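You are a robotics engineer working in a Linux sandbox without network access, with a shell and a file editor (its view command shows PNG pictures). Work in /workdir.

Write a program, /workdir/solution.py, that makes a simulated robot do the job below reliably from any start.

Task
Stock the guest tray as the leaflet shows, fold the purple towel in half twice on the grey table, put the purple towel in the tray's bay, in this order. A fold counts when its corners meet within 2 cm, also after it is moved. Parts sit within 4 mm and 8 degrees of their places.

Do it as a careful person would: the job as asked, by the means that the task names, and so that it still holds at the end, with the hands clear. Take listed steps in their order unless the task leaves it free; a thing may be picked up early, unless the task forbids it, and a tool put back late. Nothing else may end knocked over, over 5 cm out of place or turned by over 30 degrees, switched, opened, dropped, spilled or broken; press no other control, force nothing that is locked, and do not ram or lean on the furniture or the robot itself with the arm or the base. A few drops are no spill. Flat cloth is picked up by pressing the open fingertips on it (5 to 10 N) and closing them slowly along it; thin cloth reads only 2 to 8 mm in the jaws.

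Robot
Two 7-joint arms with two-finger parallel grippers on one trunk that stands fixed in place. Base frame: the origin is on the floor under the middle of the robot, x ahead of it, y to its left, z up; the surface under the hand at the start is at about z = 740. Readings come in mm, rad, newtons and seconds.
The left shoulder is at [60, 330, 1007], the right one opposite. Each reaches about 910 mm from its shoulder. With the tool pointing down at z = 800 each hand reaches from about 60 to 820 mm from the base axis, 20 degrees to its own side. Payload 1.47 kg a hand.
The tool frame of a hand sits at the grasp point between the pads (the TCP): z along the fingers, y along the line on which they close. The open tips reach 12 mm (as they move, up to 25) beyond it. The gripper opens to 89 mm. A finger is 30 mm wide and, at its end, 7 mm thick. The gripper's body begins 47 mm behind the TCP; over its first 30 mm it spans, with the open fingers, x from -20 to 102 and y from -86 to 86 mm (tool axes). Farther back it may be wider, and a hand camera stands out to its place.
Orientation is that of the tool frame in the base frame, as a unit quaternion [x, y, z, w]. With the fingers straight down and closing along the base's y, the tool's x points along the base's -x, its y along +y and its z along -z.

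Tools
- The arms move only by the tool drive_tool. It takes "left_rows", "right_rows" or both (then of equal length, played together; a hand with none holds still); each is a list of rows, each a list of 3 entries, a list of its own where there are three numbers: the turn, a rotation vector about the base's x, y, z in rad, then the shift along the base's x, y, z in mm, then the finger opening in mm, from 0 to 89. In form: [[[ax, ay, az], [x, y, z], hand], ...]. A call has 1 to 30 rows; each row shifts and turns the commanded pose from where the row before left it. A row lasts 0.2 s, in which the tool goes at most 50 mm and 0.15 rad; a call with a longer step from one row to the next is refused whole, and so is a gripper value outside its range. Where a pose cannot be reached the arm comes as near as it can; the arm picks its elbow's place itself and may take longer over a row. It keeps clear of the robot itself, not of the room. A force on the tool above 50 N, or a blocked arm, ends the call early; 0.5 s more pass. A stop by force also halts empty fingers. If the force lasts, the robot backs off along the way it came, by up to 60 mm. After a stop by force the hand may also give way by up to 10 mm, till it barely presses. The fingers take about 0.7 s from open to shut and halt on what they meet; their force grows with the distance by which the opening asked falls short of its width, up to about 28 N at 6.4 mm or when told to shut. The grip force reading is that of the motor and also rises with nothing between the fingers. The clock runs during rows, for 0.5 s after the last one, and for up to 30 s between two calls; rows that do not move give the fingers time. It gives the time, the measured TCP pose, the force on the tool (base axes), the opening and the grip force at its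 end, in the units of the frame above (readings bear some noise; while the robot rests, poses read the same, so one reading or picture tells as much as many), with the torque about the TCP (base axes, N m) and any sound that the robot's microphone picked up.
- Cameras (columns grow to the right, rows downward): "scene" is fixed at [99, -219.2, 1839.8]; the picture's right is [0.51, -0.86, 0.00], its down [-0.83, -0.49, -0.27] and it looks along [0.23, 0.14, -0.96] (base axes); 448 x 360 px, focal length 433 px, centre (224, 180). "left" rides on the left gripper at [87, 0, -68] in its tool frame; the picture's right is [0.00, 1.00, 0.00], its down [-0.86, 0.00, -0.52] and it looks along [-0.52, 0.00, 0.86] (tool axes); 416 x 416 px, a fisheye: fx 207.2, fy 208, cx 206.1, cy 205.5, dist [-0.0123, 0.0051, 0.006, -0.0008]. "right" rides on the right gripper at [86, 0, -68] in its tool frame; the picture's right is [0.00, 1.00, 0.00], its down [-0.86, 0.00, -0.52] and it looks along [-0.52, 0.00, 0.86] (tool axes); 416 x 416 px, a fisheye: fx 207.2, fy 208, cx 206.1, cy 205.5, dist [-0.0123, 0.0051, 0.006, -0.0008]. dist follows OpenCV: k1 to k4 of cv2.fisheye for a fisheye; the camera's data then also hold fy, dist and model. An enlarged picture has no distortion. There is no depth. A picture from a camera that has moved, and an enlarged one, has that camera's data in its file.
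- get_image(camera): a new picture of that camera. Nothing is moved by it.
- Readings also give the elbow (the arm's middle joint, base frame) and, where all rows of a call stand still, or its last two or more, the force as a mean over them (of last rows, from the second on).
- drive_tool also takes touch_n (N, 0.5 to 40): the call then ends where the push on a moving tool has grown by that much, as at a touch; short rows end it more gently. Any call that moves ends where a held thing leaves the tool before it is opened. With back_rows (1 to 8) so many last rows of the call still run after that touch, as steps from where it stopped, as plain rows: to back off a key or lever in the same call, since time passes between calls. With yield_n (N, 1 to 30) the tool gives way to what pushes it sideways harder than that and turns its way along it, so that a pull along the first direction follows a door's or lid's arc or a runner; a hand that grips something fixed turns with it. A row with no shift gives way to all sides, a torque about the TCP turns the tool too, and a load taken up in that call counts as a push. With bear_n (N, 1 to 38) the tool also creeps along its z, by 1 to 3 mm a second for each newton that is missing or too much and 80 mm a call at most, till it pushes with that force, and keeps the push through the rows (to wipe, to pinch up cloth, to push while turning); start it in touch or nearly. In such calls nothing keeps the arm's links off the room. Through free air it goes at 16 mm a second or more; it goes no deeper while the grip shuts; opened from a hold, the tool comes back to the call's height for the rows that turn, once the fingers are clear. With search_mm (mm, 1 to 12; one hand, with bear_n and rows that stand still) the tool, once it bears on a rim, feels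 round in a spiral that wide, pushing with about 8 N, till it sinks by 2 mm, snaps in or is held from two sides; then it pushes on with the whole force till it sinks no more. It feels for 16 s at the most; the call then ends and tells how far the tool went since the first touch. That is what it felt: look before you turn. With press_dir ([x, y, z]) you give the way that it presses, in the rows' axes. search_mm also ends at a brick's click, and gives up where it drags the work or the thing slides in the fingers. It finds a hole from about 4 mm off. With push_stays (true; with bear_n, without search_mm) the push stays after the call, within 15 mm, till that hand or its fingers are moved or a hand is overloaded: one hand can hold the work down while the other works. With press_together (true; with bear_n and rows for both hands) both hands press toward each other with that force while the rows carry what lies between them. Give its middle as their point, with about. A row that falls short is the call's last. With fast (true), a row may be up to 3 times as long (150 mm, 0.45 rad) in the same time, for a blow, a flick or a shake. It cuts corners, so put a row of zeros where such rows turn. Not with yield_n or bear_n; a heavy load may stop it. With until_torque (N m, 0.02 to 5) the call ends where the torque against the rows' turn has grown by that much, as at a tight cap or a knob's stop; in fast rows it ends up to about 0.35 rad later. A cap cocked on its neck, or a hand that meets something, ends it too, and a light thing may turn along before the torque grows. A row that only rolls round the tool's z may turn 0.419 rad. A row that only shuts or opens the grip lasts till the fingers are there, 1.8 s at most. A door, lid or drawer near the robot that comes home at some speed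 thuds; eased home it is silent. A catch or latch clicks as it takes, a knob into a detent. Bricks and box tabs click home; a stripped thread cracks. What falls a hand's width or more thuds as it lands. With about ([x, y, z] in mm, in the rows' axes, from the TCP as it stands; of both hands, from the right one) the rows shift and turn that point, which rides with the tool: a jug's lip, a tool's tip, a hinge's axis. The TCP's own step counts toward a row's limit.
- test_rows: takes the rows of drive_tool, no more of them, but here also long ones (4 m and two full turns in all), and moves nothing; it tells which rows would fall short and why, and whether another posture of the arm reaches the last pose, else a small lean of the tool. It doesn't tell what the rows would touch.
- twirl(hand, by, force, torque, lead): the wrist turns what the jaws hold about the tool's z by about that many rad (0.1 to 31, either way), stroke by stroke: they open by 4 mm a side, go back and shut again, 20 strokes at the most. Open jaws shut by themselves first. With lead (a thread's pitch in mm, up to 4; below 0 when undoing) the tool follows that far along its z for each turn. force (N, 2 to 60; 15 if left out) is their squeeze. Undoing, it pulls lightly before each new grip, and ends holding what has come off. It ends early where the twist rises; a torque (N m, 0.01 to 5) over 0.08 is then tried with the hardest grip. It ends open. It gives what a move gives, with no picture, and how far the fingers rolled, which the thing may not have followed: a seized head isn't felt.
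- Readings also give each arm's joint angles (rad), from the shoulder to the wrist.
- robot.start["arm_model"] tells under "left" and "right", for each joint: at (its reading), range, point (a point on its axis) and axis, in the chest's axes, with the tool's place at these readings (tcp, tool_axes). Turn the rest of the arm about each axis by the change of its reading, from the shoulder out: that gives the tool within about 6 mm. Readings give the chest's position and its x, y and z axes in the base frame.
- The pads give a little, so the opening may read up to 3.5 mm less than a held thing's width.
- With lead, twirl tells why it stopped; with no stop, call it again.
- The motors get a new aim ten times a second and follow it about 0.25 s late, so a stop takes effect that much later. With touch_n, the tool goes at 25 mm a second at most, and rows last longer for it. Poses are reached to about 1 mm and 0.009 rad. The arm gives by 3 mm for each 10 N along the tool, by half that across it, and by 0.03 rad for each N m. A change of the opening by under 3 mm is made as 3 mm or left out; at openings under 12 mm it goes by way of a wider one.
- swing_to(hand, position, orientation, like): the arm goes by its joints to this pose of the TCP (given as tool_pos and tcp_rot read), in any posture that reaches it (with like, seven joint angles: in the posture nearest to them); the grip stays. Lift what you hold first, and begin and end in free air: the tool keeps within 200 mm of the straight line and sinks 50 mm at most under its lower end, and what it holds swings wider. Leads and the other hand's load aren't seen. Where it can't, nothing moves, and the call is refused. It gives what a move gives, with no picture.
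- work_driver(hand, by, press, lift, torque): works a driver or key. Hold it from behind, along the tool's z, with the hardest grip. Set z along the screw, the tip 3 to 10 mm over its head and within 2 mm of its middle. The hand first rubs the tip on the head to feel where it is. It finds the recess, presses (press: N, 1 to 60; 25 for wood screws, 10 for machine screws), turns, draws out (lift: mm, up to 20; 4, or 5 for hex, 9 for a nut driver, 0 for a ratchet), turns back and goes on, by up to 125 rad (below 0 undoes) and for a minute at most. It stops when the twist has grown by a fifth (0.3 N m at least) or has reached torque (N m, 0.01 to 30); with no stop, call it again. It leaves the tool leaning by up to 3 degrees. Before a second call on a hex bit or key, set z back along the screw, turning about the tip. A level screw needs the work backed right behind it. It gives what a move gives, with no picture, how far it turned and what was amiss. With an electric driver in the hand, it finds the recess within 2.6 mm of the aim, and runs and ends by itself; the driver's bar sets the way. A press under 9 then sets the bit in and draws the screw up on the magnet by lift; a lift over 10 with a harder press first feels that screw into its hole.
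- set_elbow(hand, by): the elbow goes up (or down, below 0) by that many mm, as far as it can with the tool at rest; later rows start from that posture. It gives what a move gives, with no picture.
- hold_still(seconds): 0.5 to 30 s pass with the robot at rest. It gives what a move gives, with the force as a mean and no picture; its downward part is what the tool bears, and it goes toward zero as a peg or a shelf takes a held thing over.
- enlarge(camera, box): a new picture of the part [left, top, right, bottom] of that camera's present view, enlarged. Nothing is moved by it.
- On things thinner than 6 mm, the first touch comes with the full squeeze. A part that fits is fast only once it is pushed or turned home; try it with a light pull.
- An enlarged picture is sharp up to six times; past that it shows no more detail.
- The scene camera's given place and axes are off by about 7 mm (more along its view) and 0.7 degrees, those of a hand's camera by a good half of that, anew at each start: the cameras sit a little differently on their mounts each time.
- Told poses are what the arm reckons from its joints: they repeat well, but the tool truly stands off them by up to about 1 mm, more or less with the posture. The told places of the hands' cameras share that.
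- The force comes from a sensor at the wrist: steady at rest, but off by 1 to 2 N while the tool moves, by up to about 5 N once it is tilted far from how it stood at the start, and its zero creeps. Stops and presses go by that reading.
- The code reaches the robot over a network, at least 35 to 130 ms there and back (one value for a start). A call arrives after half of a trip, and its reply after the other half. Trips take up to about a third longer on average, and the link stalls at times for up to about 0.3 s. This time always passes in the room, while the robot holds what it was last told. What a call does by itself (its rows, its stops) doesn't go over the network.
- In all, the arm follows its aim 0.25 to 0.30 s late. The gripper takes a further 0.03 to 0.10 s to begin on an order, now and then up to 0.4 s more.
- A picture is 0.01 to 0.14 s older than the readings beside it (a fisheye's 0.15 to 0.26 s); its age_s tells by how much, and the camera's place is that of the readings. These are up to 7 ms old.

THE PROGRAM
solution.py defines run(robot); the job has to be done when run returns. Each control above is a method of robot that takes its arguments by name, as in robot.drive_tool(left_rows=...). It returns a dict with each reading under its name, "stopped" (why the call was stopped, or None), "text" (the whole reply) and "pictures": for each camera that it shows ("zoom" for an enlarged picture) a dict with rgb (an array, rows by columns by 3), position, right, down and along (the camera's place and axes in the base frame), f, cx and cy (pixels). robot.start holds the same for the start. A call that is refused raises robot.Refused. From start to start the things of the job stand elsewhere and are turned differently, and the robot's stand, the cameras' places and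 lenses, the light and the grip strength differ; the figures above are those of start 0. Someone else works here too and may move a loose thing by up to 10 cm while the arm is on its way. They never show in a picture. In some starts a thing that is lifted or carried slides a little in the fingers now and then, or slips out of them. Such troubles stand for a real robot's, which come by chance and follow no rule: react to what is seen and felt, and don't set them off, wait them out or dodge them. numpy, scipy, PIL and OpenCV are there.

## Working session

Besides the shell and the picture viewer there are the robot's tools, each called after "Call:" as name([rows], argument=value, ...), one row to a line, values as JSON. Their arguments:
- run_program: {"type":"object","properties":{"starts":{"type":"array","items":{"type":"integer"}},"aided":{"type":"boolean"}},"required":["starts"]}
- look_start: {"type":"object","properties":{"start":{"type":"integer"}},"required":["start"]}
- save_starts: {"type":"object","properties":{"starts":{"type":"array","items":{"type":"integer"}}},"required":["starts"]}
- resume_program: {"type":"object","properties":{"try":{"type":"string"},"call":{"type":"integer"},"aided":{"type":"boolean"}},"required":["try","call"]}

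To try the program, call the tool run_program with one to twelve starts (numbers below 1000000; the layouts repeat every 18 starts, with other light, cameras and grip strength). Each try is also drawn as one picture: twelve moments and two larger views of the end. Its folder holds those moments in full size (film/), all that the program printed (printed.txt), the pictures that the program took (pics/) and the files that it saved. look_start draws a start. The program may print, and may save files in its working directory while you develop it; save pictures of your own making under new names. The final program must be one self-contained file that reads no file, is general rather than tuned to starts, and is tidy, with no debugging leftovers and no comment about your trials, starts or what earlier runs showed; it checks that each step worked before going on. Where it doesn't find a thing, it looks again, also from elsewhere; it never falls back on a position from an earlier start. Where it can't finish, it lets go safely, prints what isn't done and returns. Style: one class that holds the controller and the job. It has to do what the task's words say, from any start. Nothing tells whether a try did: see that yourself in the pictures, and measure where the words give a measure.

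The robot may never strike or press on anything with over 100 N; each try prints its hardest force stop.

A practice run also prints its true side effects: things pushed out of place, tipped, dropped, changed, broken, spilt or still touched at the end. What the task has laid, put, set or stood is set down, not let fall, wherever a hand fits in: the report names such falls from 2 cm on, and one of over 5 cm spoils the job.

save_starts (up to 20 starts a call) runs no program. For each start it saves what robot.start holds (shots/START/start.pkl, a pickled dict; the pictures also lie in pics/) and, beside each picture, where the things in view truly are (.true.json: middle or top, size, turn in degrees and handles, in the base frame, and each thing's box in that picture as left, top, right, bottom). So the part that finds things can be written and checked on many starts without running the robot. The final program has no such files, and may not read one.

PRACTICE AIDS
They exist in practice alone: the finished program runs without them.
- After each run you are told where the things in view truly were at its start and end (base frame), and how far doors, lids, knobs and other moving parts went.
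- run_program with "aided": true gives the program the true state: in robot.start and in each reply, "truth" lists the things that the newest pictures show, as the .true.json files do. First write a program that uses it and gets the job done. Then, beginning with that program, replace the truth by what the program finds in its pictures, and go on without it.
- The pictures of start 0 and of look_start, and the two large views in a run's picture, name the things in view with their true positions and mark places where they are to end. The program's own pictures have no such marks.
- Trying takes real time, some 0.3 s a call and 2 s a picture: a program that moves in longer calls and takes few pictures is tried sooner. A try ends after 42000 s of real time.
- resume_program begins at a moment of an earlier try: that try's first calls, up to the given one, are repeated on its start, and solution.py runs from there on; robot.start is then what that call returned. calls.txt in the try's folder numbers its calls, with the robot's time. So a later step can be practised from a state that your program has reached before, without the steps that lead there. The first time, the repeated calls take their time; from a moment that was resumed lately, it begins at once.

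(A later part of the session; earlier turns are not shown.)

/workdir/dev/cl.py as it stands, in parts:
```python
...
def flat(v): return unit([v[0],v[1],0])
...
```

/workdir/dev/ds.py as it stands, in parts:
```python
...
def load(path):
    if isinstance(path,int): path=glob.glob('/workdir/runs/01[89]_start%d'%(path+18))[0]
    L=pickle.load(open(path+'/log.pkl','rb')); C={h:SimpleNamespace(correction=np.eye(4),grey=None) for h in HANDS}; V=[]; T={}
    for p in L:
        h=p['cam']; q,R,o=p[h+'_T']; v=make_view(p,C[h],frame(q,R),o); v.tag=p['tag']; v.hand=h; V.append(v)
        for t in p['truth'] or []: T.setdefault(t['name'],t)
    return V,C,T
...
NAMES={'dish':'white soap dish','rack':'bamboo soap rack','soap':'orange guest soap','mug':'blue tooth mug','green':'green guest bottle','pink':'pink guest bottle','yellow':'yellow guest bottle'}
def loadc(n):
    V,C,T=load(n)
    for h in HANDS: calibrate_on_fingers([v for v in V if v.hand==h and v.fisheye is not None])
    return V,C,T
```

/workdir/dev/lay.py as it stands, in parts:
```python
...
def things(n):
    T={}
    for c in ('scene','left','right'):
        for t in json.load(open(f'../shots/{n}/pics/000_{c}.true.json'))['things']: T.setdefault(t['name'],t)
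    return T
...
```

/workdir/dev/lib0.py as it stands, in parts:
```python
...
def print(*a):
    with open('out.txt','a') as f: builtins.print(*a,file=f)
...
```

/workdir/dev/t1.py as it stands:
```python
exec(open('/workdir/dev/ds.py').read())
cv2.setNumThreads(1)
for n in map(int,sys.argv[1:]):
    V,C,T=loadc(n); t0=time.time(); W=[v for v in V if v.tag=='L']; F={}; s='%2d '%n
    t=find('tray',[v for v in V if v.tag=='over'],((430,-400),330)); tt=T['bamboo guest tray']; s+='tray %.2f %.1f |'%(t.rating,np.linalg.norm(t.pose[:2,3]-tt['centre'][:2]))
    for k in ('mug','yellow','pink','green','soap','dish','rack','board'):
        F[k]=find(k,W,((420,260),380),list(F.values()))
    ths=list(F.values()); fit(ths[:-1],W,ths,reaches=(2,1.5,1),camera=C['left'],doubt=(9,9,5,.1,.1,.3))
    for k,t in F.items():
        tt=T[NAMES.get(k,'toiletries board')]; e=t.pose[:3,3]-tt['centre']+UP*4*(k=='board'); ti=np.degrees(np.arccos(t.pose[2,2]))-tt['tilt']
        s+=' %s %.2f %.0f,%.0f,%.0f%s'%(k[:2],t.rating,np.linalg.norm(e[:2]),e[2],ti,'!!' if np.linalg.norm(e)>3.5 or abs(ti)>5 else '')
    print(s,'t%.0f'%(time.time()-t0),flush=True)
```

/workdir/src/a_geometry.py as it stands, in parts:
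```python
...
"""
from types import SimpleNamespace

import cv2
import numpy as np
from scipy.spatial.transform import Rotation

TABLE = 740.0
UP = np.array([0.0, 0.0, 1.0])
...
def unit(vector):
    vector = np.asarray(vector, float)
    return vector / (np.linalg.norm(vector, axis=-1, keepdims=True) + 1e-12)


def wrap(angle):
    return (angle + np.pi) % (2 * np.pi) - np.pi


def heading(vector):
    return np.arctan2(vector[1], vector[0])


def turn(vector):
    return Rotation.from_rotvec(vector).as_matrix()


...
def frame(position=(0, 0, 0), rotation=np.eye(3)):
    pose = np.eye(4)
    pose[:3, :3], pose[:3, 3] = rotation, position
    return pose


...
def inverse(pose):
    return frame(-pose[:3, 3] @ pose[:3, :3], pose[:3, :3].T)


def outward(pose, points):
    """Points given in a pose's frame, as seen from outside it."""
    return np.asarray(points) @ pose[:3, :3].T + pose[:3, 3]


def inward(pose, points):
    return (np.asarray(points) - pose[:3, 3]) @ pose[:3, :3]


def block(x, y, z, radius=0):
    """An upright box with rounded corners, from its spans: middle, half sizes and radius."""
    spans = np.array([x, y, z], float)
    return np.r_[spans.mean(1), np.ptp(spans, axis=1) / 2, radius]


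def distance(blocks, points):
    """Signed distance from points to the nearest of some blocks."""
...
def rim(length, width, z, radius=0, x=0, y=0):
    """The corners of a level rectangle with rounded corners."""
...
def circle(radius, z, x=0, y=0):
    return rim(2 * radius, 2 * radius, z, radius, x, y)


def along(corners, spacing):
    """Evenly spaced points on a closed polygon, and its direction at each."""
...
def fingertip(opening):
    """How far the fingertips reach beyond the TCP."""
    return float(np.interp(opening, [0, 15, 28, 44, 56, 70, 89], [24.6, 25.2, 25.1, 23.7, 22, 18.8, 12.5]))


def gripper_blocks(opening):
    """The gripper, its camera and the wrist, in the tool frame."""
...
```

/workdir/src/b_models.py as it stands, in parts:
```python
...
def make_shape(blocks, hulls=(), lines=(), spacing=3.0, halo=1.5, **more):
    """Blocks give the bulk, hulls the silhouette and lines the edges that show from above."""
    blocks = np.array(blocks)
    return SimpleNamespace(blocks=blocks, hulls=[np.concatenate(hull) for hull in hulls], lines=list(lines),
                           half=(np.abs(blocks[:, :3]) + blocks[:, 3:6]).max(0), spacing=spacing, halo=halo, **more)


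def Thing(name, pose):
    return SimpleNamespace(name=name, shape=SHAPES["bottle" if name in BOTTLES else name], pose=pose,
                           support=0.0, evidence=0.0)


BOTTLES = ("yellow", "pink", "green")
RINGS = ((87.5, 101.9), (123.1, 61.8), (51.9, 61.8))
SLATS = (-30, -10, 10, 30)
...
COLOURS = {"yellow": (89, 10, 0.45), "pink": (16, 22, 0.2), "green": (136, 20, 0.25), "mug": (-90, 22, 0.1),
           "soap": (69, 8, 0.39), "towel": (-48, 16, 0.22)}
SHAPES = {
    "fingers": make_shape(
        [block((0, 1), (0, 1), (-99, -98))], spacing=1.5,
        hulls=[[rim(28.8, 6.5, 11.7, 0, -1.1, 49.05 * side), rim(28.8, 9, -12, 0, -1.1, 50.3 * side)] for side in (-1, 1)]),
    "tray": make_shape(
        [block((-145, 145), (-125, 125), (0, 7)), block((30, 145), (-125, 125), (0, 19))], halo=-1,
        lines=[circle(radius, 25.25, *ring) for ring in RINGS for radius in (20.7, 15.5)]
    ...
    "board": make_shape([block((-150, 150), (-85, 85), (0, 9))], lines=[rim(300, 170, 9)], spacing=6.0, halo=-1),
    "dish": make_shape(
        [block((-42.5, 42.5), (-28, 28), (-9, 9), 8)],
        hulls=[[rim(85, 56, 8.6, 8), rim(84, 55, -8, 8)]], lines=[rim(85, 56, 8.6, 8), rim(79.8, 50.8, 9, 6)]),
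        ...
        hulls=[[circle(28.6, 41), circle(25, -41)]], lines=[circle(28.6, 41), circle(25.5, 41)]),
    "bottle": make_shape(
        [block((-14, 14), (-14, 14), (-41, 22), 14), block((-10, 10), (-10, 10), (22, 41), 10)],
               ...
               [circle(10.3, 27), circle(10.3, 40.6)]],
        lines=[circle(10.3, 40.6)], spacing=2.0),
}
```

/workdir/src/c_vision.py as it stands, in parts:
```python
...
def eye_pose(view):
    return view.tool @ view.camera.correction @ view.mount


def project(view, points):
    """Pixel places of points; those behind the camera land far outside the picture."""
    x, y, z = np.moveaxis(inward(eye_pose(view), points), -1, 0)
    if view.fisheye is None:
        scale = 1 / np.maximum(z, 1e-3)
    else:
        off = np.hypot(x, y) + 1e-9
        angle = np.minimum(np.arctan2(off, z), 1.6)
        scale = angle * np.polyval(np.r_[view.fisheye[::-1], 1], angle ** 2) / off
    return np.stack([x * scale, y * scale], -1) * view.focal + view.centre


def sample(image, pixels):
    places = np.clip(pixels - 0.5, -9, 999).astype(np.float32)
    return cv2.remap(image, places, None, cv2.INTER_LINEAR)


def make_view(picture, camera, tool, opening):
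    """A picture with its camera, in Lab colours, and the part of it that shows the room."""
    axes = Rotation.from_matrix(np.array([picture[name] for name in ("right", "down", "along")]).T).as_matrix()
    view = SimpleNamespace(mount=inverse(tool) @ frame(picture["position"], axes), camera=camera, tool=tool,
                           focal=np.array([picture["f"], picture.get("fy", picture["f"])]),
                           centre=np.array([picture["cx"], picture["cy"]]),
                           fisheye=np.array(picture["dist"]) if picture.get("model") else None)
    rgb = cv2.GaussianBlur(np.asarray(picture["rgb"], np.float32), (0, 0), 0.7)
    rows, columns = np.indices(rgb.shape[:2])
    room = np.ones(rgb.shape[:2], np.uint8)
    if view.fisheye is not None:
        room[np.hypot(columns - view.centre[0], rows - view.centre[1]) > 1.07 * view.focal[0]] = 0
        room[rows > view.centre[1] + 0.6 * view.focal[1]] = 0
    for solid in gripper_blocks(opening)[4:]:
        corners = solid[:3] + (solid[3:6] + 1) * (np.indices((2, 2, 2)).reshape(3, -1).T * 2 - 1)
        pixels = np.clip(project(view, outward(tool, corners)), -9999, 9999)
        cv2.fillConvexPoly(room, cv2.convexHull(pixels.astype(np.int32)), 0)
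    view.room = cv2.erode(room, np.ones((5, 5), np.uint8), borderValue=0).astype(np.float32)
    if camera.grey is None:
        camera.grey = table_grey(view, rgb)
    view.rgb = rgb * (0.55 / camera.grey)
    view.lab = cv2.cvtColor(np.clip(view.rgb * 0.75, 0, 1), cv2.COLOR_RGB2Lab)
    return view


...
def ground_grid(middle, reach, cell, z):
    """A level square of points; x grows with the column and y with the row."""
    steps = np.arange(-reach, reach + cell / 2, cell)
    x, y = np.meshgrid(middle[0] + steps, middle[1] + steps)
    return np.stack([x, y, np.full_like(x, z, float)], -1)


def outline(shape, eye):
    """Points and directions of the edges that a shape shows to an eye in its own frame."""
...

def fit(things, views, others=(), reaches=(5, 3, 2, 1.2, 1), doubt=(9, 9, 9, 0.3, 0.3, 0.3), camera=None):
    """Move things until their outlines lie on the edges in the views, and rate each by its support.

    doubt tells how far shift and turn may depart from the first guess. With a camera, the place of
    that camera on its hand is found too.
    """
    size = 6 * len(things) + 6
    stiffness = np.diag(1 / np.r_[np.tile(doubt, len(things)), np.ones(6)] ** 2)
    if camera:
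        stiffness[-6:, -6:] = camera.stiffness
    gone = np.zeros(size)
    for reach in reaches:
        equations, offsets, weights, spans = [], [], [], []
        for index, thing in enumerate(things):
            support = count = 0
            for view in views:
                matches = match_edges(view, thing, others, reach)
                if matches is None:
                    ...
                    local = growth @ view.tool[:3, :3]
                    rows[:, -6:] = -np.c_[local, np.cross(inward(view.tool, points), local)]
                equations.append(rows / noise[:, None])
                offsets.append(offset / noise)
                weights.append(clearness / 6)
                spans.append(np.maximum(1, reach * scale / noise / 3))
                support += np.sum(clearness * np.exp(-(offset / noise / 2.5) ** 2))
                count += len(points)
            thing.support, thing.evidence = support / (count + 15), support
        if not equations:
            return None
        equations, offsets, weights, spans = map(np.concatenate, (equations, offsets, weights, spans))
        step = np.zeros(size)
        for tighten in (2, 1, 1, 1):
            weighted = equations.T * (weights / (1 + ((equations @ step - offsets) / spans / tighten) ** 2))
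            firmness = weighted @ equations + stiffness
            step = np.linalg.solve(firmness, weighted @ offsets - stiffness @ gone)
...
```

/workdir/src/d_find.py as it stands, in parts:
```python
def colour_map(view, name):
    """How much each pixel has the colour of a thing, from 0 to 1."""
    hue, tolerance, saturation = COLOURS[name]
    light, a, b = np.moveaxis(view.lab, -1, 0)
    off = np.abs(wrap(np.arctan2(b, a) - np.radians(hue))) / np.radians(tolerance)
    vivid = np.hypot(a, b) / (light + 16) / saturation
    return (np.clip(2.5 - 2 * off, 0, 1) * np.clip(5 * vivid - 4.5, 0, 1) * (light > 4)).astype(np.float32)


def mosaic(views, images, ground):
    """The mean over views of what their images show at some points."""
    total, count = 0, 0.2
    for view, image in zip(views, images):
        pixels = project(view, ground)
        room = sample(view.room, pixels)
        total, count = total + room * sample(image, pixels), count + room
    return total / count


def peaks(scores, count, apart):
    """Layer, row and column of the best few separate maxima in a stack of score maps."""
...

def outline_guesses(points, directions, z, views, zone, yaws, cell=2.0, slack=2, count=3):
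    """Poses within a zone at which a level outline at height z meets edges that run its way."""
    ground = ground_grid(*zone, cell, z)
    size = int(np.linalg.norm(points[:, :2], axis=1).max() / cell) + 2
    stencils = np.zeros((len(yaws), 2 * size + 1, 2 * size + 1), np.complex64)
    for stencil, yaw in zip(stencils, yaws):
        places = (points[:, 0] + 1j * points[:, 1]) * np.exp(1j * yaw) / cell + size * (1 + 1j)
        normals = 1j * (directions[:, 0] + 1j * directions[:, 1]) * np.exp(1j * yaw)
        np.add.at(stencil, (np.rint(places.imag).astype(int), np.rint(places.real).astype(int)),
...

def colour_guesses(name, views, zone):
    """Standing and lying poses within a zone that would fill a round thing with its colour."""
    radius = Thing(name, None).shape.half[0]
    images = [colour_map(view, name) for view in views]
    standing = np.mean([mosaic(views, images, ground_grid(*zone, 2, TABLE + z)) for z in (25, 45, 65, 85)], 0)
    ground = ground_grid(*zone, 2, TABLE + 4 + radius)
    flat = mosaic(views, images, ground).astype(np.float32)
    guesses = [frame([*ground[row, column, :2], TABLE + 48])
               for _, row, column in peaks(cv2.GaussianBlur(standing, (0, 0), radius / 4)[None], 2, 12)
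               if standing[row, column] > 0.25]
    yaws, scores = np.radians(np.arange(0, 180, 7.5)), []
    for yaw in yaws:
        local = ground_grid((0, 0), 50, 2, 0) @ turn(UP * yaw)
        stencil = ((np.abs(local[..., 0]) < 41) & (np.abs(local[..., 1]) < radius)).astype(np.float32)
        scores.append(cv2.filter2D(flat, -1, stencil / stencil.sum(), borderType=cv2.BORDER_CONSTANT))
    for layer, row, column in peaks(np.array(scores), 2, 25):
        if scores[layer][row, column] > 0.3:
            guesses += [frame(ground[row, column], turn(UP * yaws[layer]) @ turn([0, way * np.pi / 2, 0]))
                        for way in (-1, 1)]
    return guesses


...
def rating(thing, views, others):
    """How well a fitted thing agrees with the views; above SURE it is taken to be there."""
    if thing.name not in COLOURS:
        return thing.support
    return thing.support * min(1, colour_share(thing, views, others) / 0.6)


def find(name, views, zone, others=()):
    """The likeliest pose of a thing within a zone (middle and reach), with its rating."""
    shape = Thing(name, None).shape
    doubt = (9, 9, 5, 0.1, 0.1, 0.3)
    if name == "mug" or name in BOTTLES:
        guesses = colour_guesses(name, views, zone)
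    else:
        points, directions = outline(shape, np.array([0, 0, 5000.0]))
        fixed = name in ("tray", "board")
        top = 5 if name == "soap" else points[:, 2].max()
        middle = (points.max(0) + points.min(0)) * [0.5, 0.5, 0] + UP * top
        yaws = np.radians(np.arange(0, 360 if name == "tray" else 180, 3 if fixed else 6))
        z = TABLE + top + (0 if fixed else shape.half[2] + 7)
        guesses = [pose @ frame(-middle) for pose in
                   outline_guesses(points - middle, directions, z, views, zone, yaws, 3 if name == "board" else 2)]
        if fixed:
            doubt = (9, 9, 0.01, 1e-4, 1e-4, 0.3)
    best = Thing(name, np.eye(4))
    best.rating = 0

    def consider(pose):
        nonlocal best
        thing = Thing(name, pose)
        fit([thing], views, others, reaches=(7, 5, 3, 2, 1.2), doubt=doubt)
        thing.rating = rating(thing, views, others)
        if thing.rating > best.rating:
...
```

```bash
cd /workdir/src; python3 - <<'E'
s=open('a_geometry.py').read()
s=s.replace("import numpy as np\nfrom scipy.spatial","import numpy as np\nfrom scipy import fft\nfrom scipy.spatial")
open('a_geometry.py','w').write(s)
s=open('b_models.py').read()
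s=s.replace('"soap": (69, 8, 0.39), "towel"','"soap": (69, 8, 0.39), "board": (70, 12, 0.18), "towel"')
open('b_models.py','w').write(s)
s=open('c_vision.py').read()
s=s.replace('''    """A level square of points; x grows with the column and y with the row."""
    steps = np.arange(-reach, reach + cell / 2, cell)
    x, y = np.meshgrid(middle[0] + steps, middle[1] + steps)
''','''    """A level grid of points; x grows with the column and y with the row."""
    x, y = np.meshgrid(*(at + np.arange(-far, far + cell / 2, cell) for at, far in zip(middle, np.ones(2) * reach)))
''')
s=s.replace('''        scale = angle * np.polyval(np.r_[view.fisheye[::-1], 1], angle ** 2) / off
''','''        square, (k1, k2, k3, k4) = angle * angle, view.fisheye
        scale = angle * (1 + square * (k1 + square * (k2 + square * (k3 + square * k4)))) / off
''')
s=s.replace("cv2.COLOR_RGB2Lab)\n    return view","cv2.COLOR_RGB2Lab)\n    view.colours = {}\n    return view")
open('c_vision.py','w').write(s)
s=open('d_find.py').read()
old=s[s.index("    hue, tolerance, saturation = COLOURS"):s.index("def mosaic")]
s=s.replace(old,'''    if name not in view.colours:
        hue, tolerance, saturation = COLOURS[name]
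        light, a, b = np.moveaxis(view.lab, -1, 0)
        off = np.abs(wrap(np.arctan2(b, a) - np.radians(hue))) / np.radians(tolerance)
        vivid = np.hypot(a, b) / (light + 16) / saturation
        share = np.clip(2.5 - 2 * off, 0, 1) * np.clip(5 * vivid - 4.5, 0, 1) * (light > 4)
        view.colours[name] = share.astype(np.float32)
    return view.colours[name]


''')
s=s.replace('''def mosaic(views, images, ground):
    """The mean over views of what their images show at some points."""
    total, count = 0, 0.2
    for view, image in zip(views, images):''','''def mosaic(views, name, ground):
    """How much the points of a grid have the colour of a thing, as a mean over views."""
    total, count = 0, 0.2
    for view in views:''').replace("room * sample(image, pixels)","room * sample(colour_map(view, name), pixels)")
s=s.replace("    images = [colour_map(view, name) for view in views]\n","").replace("mosaic(views, images,","mosaic(views, name,")
old=s[s.index("def outline_guesses"):s.index("def colour_guesses")]
s=s.replace(old,'''def spectra(stencils, shape):
    """Fourier transforms that slide centred stencils over a map of some shape."""
    half = stencils.shape[1] // 2
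    padded = np.zeros((len(stencils), *(fft.next_fast_len(side + half + 1) for side in shape)), np.complex64)
    padded[:, :2 * half + 1, :2 * half + 1] = stencils
    return fft.fft2(np.roll(padded, (-half, -half), (1, 2))).conj()


def slide(transforms, field):
    spectrum = fft.fft2(field.astype(np.complex64), transforms.shape[1:])
    return np.array([fft.ifft2(spectrum * each)[:len(field), :field.shape[1]].real for each in transforms])


def outline_scores(points, directions, views, ground, yaws):
    """How well a level outline, at each yaw and place of a grid, meets edges that run its way."""
    cell = ground[0, 1, 0] - ground[0, 0, 0]
    size = int(np.linalg.norm(points[:, :2], axis=1).max() / cell) + 2
    stencils = np.zeros((len(yaws), 2 * size + 1, 2 * size + 1), np.complex64)
    for stencil, spin in zip(stencils, np.exp(1j * yaws)):
        places = (points[:, 0] + 1j * points[:, 1]) * spin / cell + size * (1 + 1j)
        normals = 1j * (directions[:, 0] + 1j * directions[:, 1]) * spin
        np.add.at(stencil, (np.rint(places.imag).astype(int), np.rint(places.real).astype(int)), normals ** 2)
    transforms = spectra(stencils / len(points), ground.shape[:2])
    scores, cover = np.zeros((len(yaws), *ground.shape[:2]), np.float32), 0.7
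    for view in views:
        pixels = project(view, ground)
        weight = sample(view.room, pixels) * np.clip(2.2 * unit(eye_pose(view)[:3, 3] - ground)[..., 2] - 0.9, 0, 1)
        down, across = np.gradient(sample(view.lab, pixels), axis=(0, 1))
        field = ((across + 1j * down) ** 2).sum(2)
        field = ndimage.gaussian_filter(field / (np.abs(field) + 1.2 ** 2) * weight, 0.7)
        for score, match in zip(scores, slide(transforms, field)):
            score += 0.25 * match + 0.75 * cv2.dilate(match, np.ones((5, 5), np.uint8))
        cover = cover + ndimage.uniform_filter(weight, size)
    return scores / cover.astype(np.float32)


def outline_guesses(name, views, zone):
    """Level poses within a zone at which the outline of a flat thing shows."""
    shape = SHAPES[name]
    points, directions = outline(shape, np.array([0, 0, 5000.0]))
    top = 5 if name == "soap" else points[:, 2].max()
    middle = (points.max(0) + points.min(0)) * [0.5, 0.5, 0] + UP * top
    large = name in ("tray", "board")
    yaws = np.radians(np.arange(0, 360 if name == "tray" else 180, 3 if large else 6))
    ground = ground_grid(*zone, 3 if large else 2, TABLE + top + (0 if large else shape.half[2] + 7))
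    scores = outline_scores(points - middle, directions, views, ground, yaws)
    if name in COLOURS:
        scores *= 0.2 + ndimage.uniform_filter(mosaic(views, name, ground), int(shape.half[1] / 2))
    return [frame(ground[row, column], turn(UP * yaws[layer])) @ frame(-middle)
            for layer, row, column in peaks(scores, 3, 10)]


''')
old=s[s.index("    yaws, scores = np.radians(np.arange(0, 180, 7.5))"):s.index("        if scores[layer][row, column] > 0.3")]
s=s.replace(old,'''    yaws = np.radians(np.arange(0, 180, 7.5))
    stencils = np.array([(np.abs(ground_grid((0, 0), 50, 2, 0) @ turn(UP * yaw)) < [41, radius, 1]).all(2)
                         for yaw in yaws])
    scores = slide(spectra(stencils / stencils.sum((1, 2), keepdims=True), flat.shape), flat)
    for layer, row, column in peaks(scores, 2, 25):
''').replace("scores[layer][row, column]","scores[layer, row, column]").replace("mosaic(views, name, ground).astype(np.float32)","mosaic(views, name, ground)")
old=s[s.index("    shape = Thing(name, None).shape\n    doubt"):s.index("    best = Thing(name, np.eye(4))")]
s=s.replace(old,'''    doubt = (9, 9, 0.01, 1e-4, 1e-4, 0.3) if name in ("tray", "board") else (9, 9, 5, 0.1, 0.1, 0.3)
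    guesses = (colour_guesses if name in (*BOTTLES, "mug") else outline_guesses)(name, views, zone)
''')
open('d_find.py','w').write(s)
s=open('a_geometry.py').read()
s=s.replace("from scipy import fft\n","from scipy import fft, ndimage\n")
open('a_geometry.py','w').write(s)
E
cd ../dev; sed -i 's/((420,260),380)/((410,260),(230,380))/; s/((430,-400),330)/((430,-400),(260,340))/' t1.py; export OMP_NUM_THREADS=1 OPENBLAS_NUM_THREADS=1; python3 t1.py 0 1 2 3 4 5 6 7 8 > o1.txt 2>&1 & python3 t1.py 9 10 11 12 13 14 15 16 17 > o2.txt 2>&1; wait; cat o1.txt o2.txt | cut -c1-220
```

```text
 0 tray 0.63 1.4 | mu 0.55 1,-0,1 ye 0.62 1,-0,0 pi 0.59 0,0,0 gr 0.64 0,0,0 so 0.54 1,-1,3 di 0.56 2,-3,5 ra 0.54 1,-0,1 bo 0.49 5,-0,0!! t15
 1 tray 0.76 2.4 | mu 0.47 2,-1,2 ye 0.59 0,-1,2 pi 0.39 2,1,0 gr 0.48 1,2,0 so 0.41 1,1,2 di 0.50 2,-2,4 ra 0.43 1,1,1 bo 0.55 1,-0,0 t12
 2 tray 0.71 2.3 | mu 0.46 0,-0,1 ye 0.57 1,1,0 pi 0.57 1,1,0 gr 0.53 1,1,1 so 0.47 1,-0,3 di 0.46 0,-0,4 ra 0.36 1,0,1 bo 0.55 2,-0,0 t14
 3 tray 0.76 1.0 | mu 0.55 0,-1,1 ye 0.63 2,-1,0 pi 0.61 1,-0,0 gr 0.69 1,0,1 so 0.52 1,-0,5 di 0.62 1,1,3 ra 0.54 1,0,1 bo 0.66 1,-0,0 t12
 4 tray 0.75 2.6 | mu 0.67 0,-1,1 ye 0.80 1,-1,-0 pi 0.59 1,-1,1 gr 0.75 1,1,1 so 0.60 1,-1,4 di 0.54 2,-0,3 ra 0.60 1,-1,-0 bo 0.48 1,-0,0 t13
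 5 tray 0.68 2.1 | mu 0.59 2,-0,1 ye 0.45 1,1,1 pi 0.57 2,-0,0 gr 0.50 1,0,0 so 0.59 1,1,1 di 0.56 1,-2,2 ra 0.35 1,1,1 bo 0.51 2,-0,0 t13
 6 tray 0.72 0.9 | mu 0.56 1,0,1 ye 0.69 2,1,2 pi 0.65 1,1,0 gr 0.68 1,0,0 so 0.45 2,-1,2 di 0.56 1,-1,2 ra 0.41 0,-0,0 bo 0.52 1,-0,0 t14
 7 tray 0.76 2.6 | mu 0.47 1,-0,1 ye 0.55 1,-0,3 pi 0.45 1,-1,0 gr 0.50 1,-1,1 so 0.40 1,-1,2 di 0.52 1,-0,-3 ra 0.37 0,-1,1 bo 0.40 1,-0,0 t16
 8 tray 0.75 1.6 | mu 0.59 1,-0,1 ye 0.63 0,0,0 pi 0.71 0,-0,0 gr 0.54 1,-1,1 so 0.78 0,1,0 di 0.64 1,-1,4 ra 0.62 1,0,1 bo 0.73 1,-0,0 t16
 9 tray 0.71 0.3 | mu 0.45 1,-1,1 ye 0.62 1,-1,0 pi 0.53 2,-0,-0 gr 0.65 2,-1,1 so 0.50 2,-1,3 di 0.49 3,-5,-2!! ra 0.49 1,0,1 bo 0.47 1,-0,0 t15
10 tray 0.80 1.1 | mu 0.45 1,-1,1 ye 0.58 1,0,0 pi 0.57 1,-2,0 gr 0.54 1,-1,1 so 0.58 1,-1,2 di 0.49 1,-0,1 ra 0.51 1,-1,2 bo 0.56 2,-0,0 t12
11 tray 0.73 1.6 | mu 0.55 1,0,1 ye 0.64 0,-0,0 pi 0.60 0,-0,0 gr 0.55 1,0,-1 so 0.54 0,-0,4 di 0.46 2,-1,5 ra 0.50 0,0,1 bo 0.63 1,-0,0 t14
12 tray 0.75 1.6 | mu 0.59 1,0,1 ye 0.62 0,-0,4 pi 0.58 1,1,1 gr 0.69 0,1,1 so 0.49 0,2,6!! di 0.51 1,-5,1!! ra 0.51 1,1,1 bo 0.60 1,-0,0 t13
13 tray 0.73 2.3 | mu 0.63 1,-0,1 ye 0.62 1,0,0 pi 0.67 1,-0,0 gr 0.57 2,-1,1 so 0.63 1,-0,0 di 0.52 0,-1,5!! ra 0.48 1,0,1 bo 0.64 1,-0,0 t13
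14 tray 0.76 2.5 | mu 0.54 1,-1,1 ye 0.45 1,-1,1 pi 0.48 1,-1,0 gr 0.49 1,-1,0 so 0.46 1,-1,3 di 0.49 1,-0,5 ra 0.44 1,-1,2 bo 0.46 2,-0,0 t15
15 tray 0.74 2.1 | mu 0.54 1,-0,1 ye 0.52 1,-1,2 pi 0.57 0,1,0 gr 0.58 1,-0,0 so 0.50 1,0,3 di 0.46 1,0,5!! ra 0.43 2,1,5 bo 0.49 1,-0,0 t14
16 tray 0.76 1.0 | mu 0.68 2,0,1 ye 0.74 2,0,0 pi 0.66 1,0,0 gr 0.72 1,0,0 so 0.69 1,-0,1 di 0.57 1,1,4 ra 0.57 1,1,1 bo 0.72 2,-0,0 t16
17 tray 0.77 1.6 | mu 0.52 1,-0,1 ye 0.63 0,-0,0 pi 0.49 1,1,-0 gr 0.56 0,-1,0 so 0.51 1,-1,8!! di 0.56 2,-1,3 ra 0.56 0,0,0 bo 0.66 1,-0,0 t14
```

```bash
cd /workdir; for n in 17 35 53 71 89 125; do grep -E "FOLD|^A " runs/017_start$n/out.txt | cut -c1-150; done; grep -n "drive_tool" runs/017_start17/calls.txt | head -3 | cut -c1-200; python3 - <<'E'
import pickle
s=pickle.load(open('runs/018_start18/start.pkl','rb')); print([k for k in s])
E
```

```text
FOLD1 [ 1.  7. 13.] [-7. 10. 15.] top 15.0 [292.  12. 743.]
FOLD2     0,  0, 3   0,  6, 8  -1, 10,14  -1, -2,28 top 35 SPREAD 13 at [291.   9.] 4 deg
A         0,  0, 3  15,  8, 8  13, 10,14  14, -5,26 top 41 SPREAD 18 at [320.  22.] 4 deg
FOLD1 [ 3.  7. 12.] [-5. 11. 16.] top 16.0 [290.  12. 743.]
FOLD2     0,  0, 3   2,  6, 7   0,  8,13  -1, -2,26 top 37 SPREAD 12 at [290.   9.] 3 deg
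A         0,  0, 3  10, 24,15  11, 27,21  11, 11,36 top 39 SPREAD 30 at [325.   0.] 9 deg
FOLD1 [ 0.  7. 13.] [-5.  9. 16.] top 16.0 [294.  12. 743.]
FOLD2     0,  0, 3   0,  7, 8   1,  8,14   0, -3,26 top 38 SPREAD 13 at [293.   8.] 3 deg
A         0,  0, 7  -3,  0,17  -9, -3,22  -7,-19,32 top 35 SPREAD 21 at [343.  34.] 5 deg
FOLD1 [ 3.  7. 13.] [-5.  9. 15.] top 15.0 [292.  12. 743.]
FOLD2     0,  0, 3   2,  6, 7  -2,  7,12  -1, -6,28 top 36 SPREAD 14 at [291.  10.] 3 deg
A         0,  0, 4   5,  5, 8  -2,  4,12  -1,-12,28 top 37 SPREAD 19 at [329.  16.] 10 deg
FOLD1 [ 1.  6. 13.] [-2.  9. 18.] top 18.0 [295.  13. 743.]
FOLD2     0,  0, 3   0,  5, 9   0,  8,14  -2, -4,28 top 36 SPREAD 14 at [294.  10.] 3 deg
A         0,  0, 3   2,  6, 7   1,  6,14   0, -7,27 top 40 SPREAD 14 at [326.  11.] 13 deg
FOLD1 [ 3.  9. 12.] [-8. 12. 15.] top 15.0 [292.  12. 743.]
FOLD2     0,  0, 3   3,  8, 7  -1,  9,13   0, -2,26 top 41 SPREAD 11 at [291.   7.] 3 deg
A         0,  0, 3 -12, -7, 7 -21, -7,11 -15,-21,27 top 41 SPREAD 26 at [358.  40.] -2 deg
4:4 14.4 s drive_tool
5:5 16.4 s drive_tool
6:6 17.6 s drive_tool
['stopped', 'text', 'clock', 'left_tool_pos', 'left_tcp_rot', 'left_ft_force', 'left_moment', 'left_gripper_width', 'left_grip_force', 'left_joint angles', 'left_elbow', 'right_tool_pos', 'right_tcp_rot', 'right_ft_force', 'right_moment', 'right_gripper_width', 'right_grip_force', 'right_joint angles', 'right_elbow', 'chest position', 'chest axes', 'truth', 'arm_model']
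```

```bash
cd /workdir/src; python3 - <<'E'
s=open('b_models.py').read()
s=s.replace("[block((-145, 145), (-125, 125), (0, 7)), block((30, 145), (-125, 125), (0, 19))], halo=-1,",
"""[block((-145, 145), (-125, 125), (0, 7)), block((30, 145), (-125, 125), (0, 24.5)),
         block((-145, -139), (-125, 125), (0, 24.5)), block((-145, 30), (119, 125), (0, 24.5)),
         block((-145, 30), (-125, -119), (0, 24.5))], halo=-1,""")
s=s.replace("""    "dish": make_shape(
        [block((-42.5, 42.5), (-28, 28), (-9, 9), 8)],""","""    "leaflet": make_shape([block((0.5 * z - 3, 200), (-250, 250), (z, z + 30)) for z in range(0, 270, 30)]),
    "towel": make_shape([block((-173, 173), (-123, 123), (0, 6))], halo=-9),
    "dish": make_shape(
        [block((-42.5, 42.5), (-28, 28), (-9, -6), 8)]
        + [block((-37, 37), (25.4 * side, 28 * side), (-9, 9)) for side in (-1, 1)]
        + [block((39.9 * side, 42.5 * side), (-23, 23), (-9, 9)) for side in (-1, 1)],""")
s=s.replace("""def Thing(name, pose):
    return SimpleNamespace(name=name, shape=SHAPES["bottle" if name in BOTTLES else name], pose=pose,
                           support=0.0, evidence=0.0)


BOTTLES = ("yellow", "pink", "green")
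""","""def make_thing(name, pose):
    return SimpleNamespace(name=name, shape=SHAPES[name], pose=pose, support=0.0, seen=0, rating=0.0)


BOTTLES = ("yellow", "pink", "green")
FLAT = ("dish", "rack", "soap")
PARTS = (*FLAT, *BOTTLES, "mug")
GROUNDS = ("board", "towel", "tray")
SURE = 0.3
""")
s=s.replace('''    "bottle": make_shape(''','''    **dict.fromkeys(BOTTLES, make_shape(''').replace("spacing=2.0),\n}","spacing=2.0)),\n}")
open('b_models.py','w').write(s)
for f in ('c_vision.py','d_find.py','../dev/ds.py','../dev/t1.py'):
    s=open(f).read().replace("Thing(name, None).shape","SHAPES[name]").replace("Thing(","make_thing(")
    open(f,'w').write(s)
s=open('c_vision.py').read()
s=s.replace("thing.support, thing.evidence = support / (count + 15), support","thing.support, thing.seen = support / (count + 15), count")
s=s.replace("doubt=(9, 9, 9, 0.3, 0.3, 0.3), camera=None):","doubt=(9, 9, 5, 0.1, 0.1, 0.3), axes=np.eye(3),\n        camera=None):")
s=s.replace("doubt tells how far shift and turn may depart from the first guess. With a camera, the place of\n    that camera on its hand is found too.","doubt tells how far shift and turn, in the given axes, may depart from the first guess. With a\n    camera, the place of that camera on its hand is found too.")
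s=s.replace("    if camera:\n        stiffness[-6:","    frames = np.kron(np.eye(size // 3), axes)\n    stiffness = frames @ stiffness @ frames.T\n    if camera:\n        stiffness[-6:")
open('c_vision.py','w').write(s)
s=open('d_find.py').read()
s=s[:s.index("def find(")]+'''def refit(name, pose, views, others, reaches=(7, 5, 3, 2, 1.2), **options):
    """A thing fitted to the views from a first guess, with its rating."""
    thing, others = make_thing(name, pose), [other for other in others if other.name != name]
    options.setdefault("doubt", (9, 9, 0.01, 1e-4, 1e-4, 0.3) if name in GROUNDS else (9, 9, 5, 0.1, 0.1, 0.3))
    fit([thing], views, others, reaches, **options)
    thing.rating = rating(thing, views, others)
    return thing


def refit_leaning(name, pose, views, others):
    """Like refit, but a flat part is tried both level and leaning each way, as over a board's edge."""
    best = refit(name, pose, views, others)
    if name in FLAT and best.pose[2, 2] > 0.8:
        level = frame(best.pose[:3, 3], turn(UP * heading(best.pose[:3, 0])))
        tries = [refit(name, level @ frame(UP * -2, turn(lean)), views, others)
                 for lean in ([0.22, 0, 0], [-0.22, 0, 0], [0, 0.22, 0], [0, -0.22, 0])]
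        tries.append(refit(name, level, views, others, doubt=(9, 9, 5, 0.002, 0.002, 0.3)))
        best = max([best] + tries, key=lambda thing: thing.rating * (1.06 if thing is tries[-1] else 1))
    return best


def find(name, views, zone, others):
    """A thing as found within a zone (middle and reach), or None."""
    guesses = (colour_guesses if name in (*BOTTLES, "mug") else outline_guesses)(name, views, zone)
    best = max((refit(name, guess, views, others) for guess in guesses), key=lambda thing: thing.rating, default=None)
    if best and name in FLAT:
        best = refit_leaning(name, best.pose, views, others)
    return best if best and best.rating > SURE else None


def find_leaflet(views):
    """The leaflet, from the straight line of its foot behind the other things."""
    points = np.outer(np.arange(-210, 211, 4), [0, 1, 0])
    ground, yaws = ground_grid((660, -100), (110, 480), 2, TABLE + 2), np.radians(np.arange(-20, 21, 1.0))
    scores = outline_scores(points, unit(np.gradient(points, axis=0)), views, ground, yaws)
    layer, row, column = peaks(scores, 1, 1)[0]
    return make_thing("leaflet", frame([*ground[row, column, :2], TABLE], turn(UP * yaws[layer])))


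def find_towel(views, height):
    """The towel's corners (near left, near right, far right, far left) and how fully it fills them."""
    ground = ground_grid((450, -100), (300, 560), 2, TABLE + height)
    purple = cv2.morphologyEx((mosaic(views, "towel", ground) > 0.4).astype(np.uint8), cv2.MORPH_OPEN, np.ones((3, 3)))
    joined = cv2.morphologyEx(purple, cv2.MORPH_CLOSE, np.ones((23, 23)))
    borders, _ = cv2.findContours(joined, cv2.RETR_EXTERNAL, cv2.CHAIN_APPROX_NONE)
    border = max(borders, key=cv2.contourArea, default=None)
    if border is None or cv2.contourArea(border) < 1500:
        return None
    points = ground[border[:, 0, 1], border[:, 0, 0]]
    yaw = wrap(4 * np.radians(cv2.minAreaRect(border)[2])) / 4
    diagonals = np.array([[-1, 1, 0], [-1, -1, 0], [1, -1, 0], [1, 1, 0]]) @ turn(UP * yaw).T
    corners = points[(points @ diagonals.T).argmax(0)] + 1.5 * diagonals
    ahead = unit(corners[2] + corners[3] - corners[0] - corners[1])
    towel = make_thing("towel", frame([*corners.mean(0)[:2], TABLE], turn(UP * heading(ahead))))
    towel.corners, towel.border = corners, points
    towel.size = np.ptp(inward(towel.pose, points), axis=0)[:2] + 2
    towel.rating = 4 * cv2.contourArea(border) / np.prod(towel.size)
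    return towel
'''
open('d_find.py','w').write(s)
E
cat > d_plan.py <<'E'


# ---------------------------------------------------------------------------------------- planning

SHOULDERS = {"left": np.array([60.0, 330, 1007]), "right": np.array([60.0, -330, 1007])}
PARKING = {"left": (350, 480, 1000), "right": (350, -480, 1000)}
# Where the tools stand, and where their cameras stand out to, while the table is looked over.
SURVEY = {"left": ((400, 330, -90), (363, 400, 0), (363, 230, 0), (363, 60, 0), (400, 140, 90), (400, 350, 90)),
          "right": ((440, -150, 90), (430, -340, 90), (400, -400, 0), (430, -480, -90), (430, -300, -90),
                    (450, -100, -90))}
PARTS_ZONE = ((410, 240), (230, 400))
TRAY_ZONE = ((430, -400), (260, 340))
# How far below its top a flat part is gripped.
GRIP_DEPTH = {"dish": 10, "rack": 5.5, "soap": 16}


def pointing_down(position, camera_heading, lean=(0, 0, 0)):
    return frame(position, turn(lean) @ turn(UP * camera_heading) @ np.diag([1.0, -1, -1]))


def bearing(hand, position):
    return heading(position - SHOULDERS[hand])


def posture(hand, pose):
    """A tool's lean, and its swivel, which is 0 when the camera points away from the shoulder."""
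    axis = pose[:3, 2]
    lean = unit(np.cross(axis, UP)) * np.arccos(np.clip(-axis[2], -1, 1))
    return lean, wrap(heading(turn(-lean) @ pose[:3, 0]) - bearing(hand, pose[:3, 3]))


def glide(hand, start, end, count):
    """Poses on a straight line, turning the way round that the wrist allows."""
    (lean, swivel), (last_lean, last_swivel) = posture(hand, start), posture(hand, end)
    poses = []
    for share in np.linspace(0, 1, count + 1)[1:]:
        position = start[:3, 3] + share * (end - start)[:3, 3]
        poses.append(pointing_down(position, bearing(hand, position) + swivel + share * (last_swivel - swivel),
                                   lean + share * (last_lean - lean)))
    return poses


def backed(pose, by):
    return pose @ frame(UP * -by)


def strain(hand, pose):
    """How awkward a tool pose is for an arm; infinite if it is plainly out of reach."""
    lean, swivel = posture(hand, pose)
    wrist = backed(pose, 250)[:3, 3] - SHOULDERS[hand]
    reach = np.hypot(*wrist[:2])
    if abs(swivel) > 2.75 or reach > 690 or np.linalg.norm(lean) > 1.3:
        return np.inf
    leaning_in = max(0, pose[:2, 2] @ wrist[:2] / reach)
    return ((swivel / 2.4) ** 4 + 3 * np.linalg.norm(lean) + (max(0, reach - 620) / 50) ** 2
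            + leaning_in * max(0, 450 - reach) / 25)


def surface_points(blocks, spacing):
    points = []
    for solid in blocks:
        for z in np.linspace(-solid[5], solid[5], int(2 * solid[5] / spacing) + 2):
            points.append(along(rim(*2 * solid[3:5], solid[2] + z, solid[6], *solid[:2]), spacing / 2)[0])
    return np.concatenate(points)


@lru_cache(None)
def gripper_points(opening):
    blocks = gripper_blocks(opening)
    return np.concatenate([surface_points(blocks[:4], 36), surface_points(blocks[4:], 16)])


def gaps(points, things):
    """The distance from each point to the nearest thing, as far as it is under 50 mm."""
    nearest = np.full(len(points), 50.0)
    for thing in things:
        local = inward(thing.pose, points)
        near = (np.abs(local) < thing.shape.half + 50).all(1)
        nearest[near] = np.minimum(nearest[near], distance(thing.shape.blocks, local[near]))
    return nearest


def crowding(pose, opening, things):
    """How little room the gripper has at a pose; infinite if it would touch something."""
    local = gripper_points(round(opening))
    points, allowance = outward(pose, local), 5 * (local[:, 2] < -20)
    floor = np.minimum(points[:, 2] - TABLE, gaps(points, [thing for thing in things if thing.name in GROUNDS]))
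    side = (gaps(points, [thing for thing in things if thing.name not in GROUNDS]) - allowance / 2).min()
    if (floor - allowance).min() < 1 or side < 1.5:
        return np.inf
    return 4 * max(0, 1 - side / 14) ** 2


def grip(point, closing, approach, width, depth):
    """The tool pose whose closed fingers reach a depth past a point, and the width that they meet."""
    rotation = np.c_[np.cross(closing, approach), closing, approach]
    return frame(point + approach * (depth - fingertip(width)), rotation), width


def grips(thing):
    """Ways to take a part as it lies."""
    pose, half, found = thing.pose, thing.shape.half, []
    if thing.name in FLAT:
        top = outward(pose, UP * half[2])
        for axis, way, aside in product((1, 0), (1, -1), (0, 9, -9)):
            if half[axis] < 38:
                found.append(grip(top + aside * pose[:3, 1 - axis], way * pose[:3, axis], -pose[:3, 2],
                                  2 * half[axis], GRIP_DEPTH[thing.name]))
    elif pose[2, 2] > 0.7:
        point = outward(pose, UP * (26 if thing.name == "mug" else 14))
        for yaw, pitch in product(np.radians(np.arange(0, 360, 15)), (0, 0.4, -0.4)):
            closing = unit(np.cross(pose[:3, 2], turn(UP * yaw)[0]))
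            found.append(grip(point, closing, turn(closing * pitch) @ -pose[:3, 2], 2 * half[0], 11))
    else:
        closing = unit(np.cross(UP, pose[:3, 2]))
        for pitch, way in product((0.35, 0.6, 0.8, 1.0, 1.2), (1, -1)):
            depth = (min(half[0] - 3.5, 18) - 15 * np.sin(pitch)) / np.cos(pitch)
            found.append(grip(outward(pose, UP * 8), way * closing, turn(closing * pitch) @ -UP, 2 * half[0], depth))
    return found


def turns_of(name, pose):
    """The poses that a part's symmetry makes the same as a given one."""
    return [pose @ frame(rotation=turn(UP * yaw)) for yaw in np.radians(np.arange(0, 360, 180 if name in FLAT else 15))]


def misfit(name, pose, goal):
    """How far a part is from a goal, sideways, in height and in angle, its symmetry set aside."""
    error = (pose - goal)[:3, 3]
    angle = np.arccos(min(1, pose[:3, 2] @ goal[:3, 2]))
    if name in FLAT:
        angle = max(angle, np.arccos(min(1, abs(pose[:3, 0] @ goal[:3, 0]))))
    return np.hypot(*error[:2]), abs(error[2]), angle


def free_spots(name, things):
    """Standing poses for a part on level, clear ground that both hands reach, the best first."""
    half = SHAPES[name].half
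    under = circle(np.hypot(*half[:2]) + 8, TABLE + 3)
    standing = [thing for thing in things if thing.name not in (name, "board", "towel")]
    spots = []
    for x, y in product(range(330, 481, 15), range(-120, 261, 15)):
        height, softness = 0, 0
        for ground in (thing for thing in things if thing.name in ("board", "towel")):
            inside = (np.abs(inward(ground.pose, under + [x, y, 0])) < ground.shape.half).all(1)
            if inside.any():
                level = inside.all() and height == 0
                height, softness = ground.shape.half[2] if level else np.nan, ground.name == "towel"
        room = gaps(under + [x, y, 12], standing).min()
        reach = max(np.hypot(x - shoulder[0], y - shoulder[1]) for shoulder in SHOULDERS.values())
        if np.isfinite(height) and room > 22 and reach < 660:
            cost = 2 * softness + (50 - room) / 12 + np.hypot(x - 390, y - 60) / 120
            spots.append((cost, frame([x, y, TABLE + height + half[2]])))
    return [pose for _, pose in sorted(spots, key=lambda spot: spot[0])]


def transfers(hand, thing, goals, others):
    """Ways for a hand to bring a part to one of some goals, the best first."""
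    takes = []
    for take, width in grips(thing):
        cost = strain(hand, take) + 0.08 * abs(inward(take, thing.pose[:3, 3])[0]) * (thing.name in FLAT)
        if np.isfinite(cost):
            cost, slack = min((cost + crowding(take, width + slack, others) + (16 - slack) / 6, slack)
                              for slack in (16, 10))
        if np.isfinite(cost):
            takes.append((cost, take, width, min(89, width + slack)))
    plans = []
    for cost, take, width, opening in sorted(takes, key=lambda entry: entry[0])[:10]:
        hold, options = inverse(take) @ thing.pose, []
        for goal in sorted(goals, key=lambda goal: strain(hand, goal @ inverse(hold)))[:16]:
            put = goal @ inverse(hold)
            total = cost + strain(hand, put) + 0.15 * abs(posture(hand, put)[1] - posture(hand, take)[1])
            if np.isfinite(total):
                total += crowding(put, width + 8, [other for other in others if other.name not in FLAT[:2]])
            if np.isfinite(total):
                options.append(SimpleNamespace(cost=total, hand=hand, take=take, put=put, goal=goal, hold=hold,
                                               width=width, opening=opening))
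        plans += sorted(options, key=lambda plan: plan.cost)[:2]
    return sorted(plans, key=lambda plan: plan.cost)
E
sed -i 's/^from types import SimpleNamespace/from functools import lru_cache\nfrom itertools import product\nfrom types import SimpleNamespace/' a_geometry.py
cat > ../dev/t2.py <<'E'
exec(open('/workdir/dev/ds.py').read())
cv2.setNumThreads(1)
for n in map(int,sys.argv[1:]):
    V,C,T=loadc(n); W=[v for v in V if v.tag=='L']; F={}; A=[v for v in V if v.fisheye is not None]
    F['tray']=find('tray',[v for v in V if v.tag=='over'],TRAY_ZONE,[]); F['leaflet']=l=find_leaflet(A); F['towel']=t=find_towel(A,6)
    s='%2d leaf %s %.0f towel %s %.2f err %.0f'%(n,(l.pose[:2,3]-T['guest tray leaflet']['centre'][:2]+[96.5,0]).round(),np.degrees(heading(l.pose[:3,0])),t.size.round(),t.rating,np.abs(t.corners-T['purple towel']['own_corners'])[:,:2].max())
    for k in ('mug','yellow','pink','green','soap','dish','rack','board'): F[k]=find(k,W,PARTS_ZONE,list(F.values()))
    pickle.dump({k:v.pose for k,v in F.items()},open('/workdir/dev/world%d.pkl'%n,'wb'))
    for k in FLAT:
        tt=T[NAMES[k]]; s+=' %s %.0f,%.0f'%(k,F[k].pose[2,3]-tt['centre'][2],np.degrees(np.arccos(F[k].pose[2,2]))-tt['tilt'])
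    s+=' | false:'
    for k in PARTS:
        O=[t for m,t in F.items() if m!=k]; g=(colour_guesses if k not in FLAT else outline_guesses)(k,A,((430,-320),(230,280))); s+=' %.2f'%max([0]+[refit(k,x,A,O).rating for x in g])
    print(s,flush=True)
E
cd ../dev; export OMP_NUM_THREADS=1 OPENBLAS_NUM_THREADS=1; python3 t2.py 0 1 2 3 4 5 6 7 8 > o1.txt 2>&1 & python3 t2.py 9 10 11 12 13 14 15 16 17 > o2.txt 2>&1; wait; cat o1.txt o2.txt | cut -c1-220
```

```text
 0 leaf [ -58. -344.] -7 towel [357. 255.] 0.93 err 4 dish -5,0 rack -1,0 soap -1,0 | false: 0.52 0.00 0.58 0.05 0.08 0.06 0.00
 1 leaf [4. 0.] -1 towel [355. 258.] 0.95 err 7 dish -4,0 rack 2,0 soap 0,0 | false: 0.29 0.22 0.45 0.00 0.00 0.04 0.00
 2 leaf [2. 5.] 0 towel [356. 256.] 0.94 err 4 dish -2,4 rack 0,0 soap -2,0 | false: 0.44 0.18 0.69 0.07 0.06 0.05 0.00
 3 leaf [4. 0.] -1 towel [354. 257.] 0.94 err 4 dish 1,0 rack -0,0 soap -1,0 | false: 0.48 0.59 0.50 0.00 0.05 0.05 0.00
 4 leaf [4. 6.] 0 towel [357. 255.] 0.91 err 7 dish -2,0 rack -1,-0 soap -2,0 | false: 0.38 0.42 0.70 0.05 0.06 0.04 0.00
 5 leaf [ -18. -408.] 7 towel [368. 260.] 0.93 err 22 dish -2,0 rack 2,0 soap -0,-2 | false: 0.41 0.55 0.52 0.10 0.11 0.05 0.00
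 6 leaf [ -80. -150.] 5 towel [355. 255.] 0.94 err 4 dish -3,0 rack 1,-0 soap -0,0 | false: 0.46 0.25 0.68 0.37 0.04 0.00 0.00
 7 leaf [ -64. -420.] -5 towel [359. 255.] 0.93 err 3 dish -4,-10 rack -2,0 soap -4,0 | false: 0.43 0.22 0.49 0.06 0.03 0.05 0.00
 8 leaf [ -38. -316.] 20 towel [362. 255.] 0.96 err 14 dish 0,0 rack -0,0 soap 1,-0 | false: 0.46 0.63 0.51 0.09 0.00 0.05 0.00
 9 leaf [ -26. -362.] 14 towel [356. 254.] 0.93 err 4 dish -5,-2 rack 0,0 soap 0,0 | false: 0.56 0.56 0.72 0.08 0.10 0.04 0.00
10 leaf [10. 43.] -3 towel [358. 255.] 0.95 err 7 dish 0,1 rack -1,2 soap -1,0 | false: 0.50 0.19 0.62 0.00 0.07 0.03 0.00
11 leaf [ -44. -378.] 2 towel [361. 256.] 0.94 err 14 dish -2,0 rack 1,0 soap 1,0 | false: 0.38 0.22 0.59 0.08 0.05 0.04 0.00
12 leaf [2. 6.] 0 towel [355. 257.] 0.95 err 5 dish -7,1 rack -1,0 soap 2,8 | false: 0.34 0.48 0.71 0.08 0.00 0.00 0.00
13 leaf [10. -4.] -3 towel [366. 261.] 0.92 err 20 dish -1,0 rack 2,0 soap 1,1 | false: 0.43 0.23 0.52 0.17 0.05 0.05 0.00
14 leaf [4. 4.] 0 towel [353. 259.] 0.95 err 10 dish -4,5 rack -3,1 soap -2,0 | false: 0.37 0.25 0.49 0.05 0.05 0.03 0.00
15 leaf [  6. -22.] -1 towel [355. 267.] 0.93 err 17 dish -0,0 rack 1,0 soap -1,0 | false: 0.39 0.25 0.54 0.07 0.04 0.00 0.00
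Traceback (most recent call last):
  File "/workdir/dev/t2.py", line 13, in <module>
    O=[t for m,t in F.items() if m!=k]; g=(colour_guesses if k not in FLAT else outline_guesses)(k,A,((430,-320),(230,280))); s+=' %.2f'%max([0]+[refit(k,x,A,O).rating for x in g])
                                                                                                                                                  ~~~~~^^^^^^^^^
  File "/workdir/src/d_find.py", line 131, in refit
    fit([thing], views, others, reaches, **options)
    ~~~^^^^^^^^^^^^^^^^^^^^^^^^^^^^^^^^^^^^^^^^^^^^
  File "/workdir/src/c_vision.py", line 146, in fit
    matches = match_edges(view, thing, others, reach)
  File "/workdir/src/c_vision.py", line 101, in match_edges
    points, directions = outline(thing.shape, inward(thing.pose, eye_pose(view)[:3, 3]))
                         ~~~~~~~^^^^^^^^^^^^^^^^^^^^^^^^^^^^^^^^^^^^^^^^^^^^^^^^^^^^^^^^
  File "/workdir/src/c_vision.py", line 78, in outline
    points, directions = zip(*(along(loop, shape.spacing) for loop in loops))
    ^^^^^^^^^^^^^^^^^^
ValueError: not enough values to unpack (expected 2, got 0)
```

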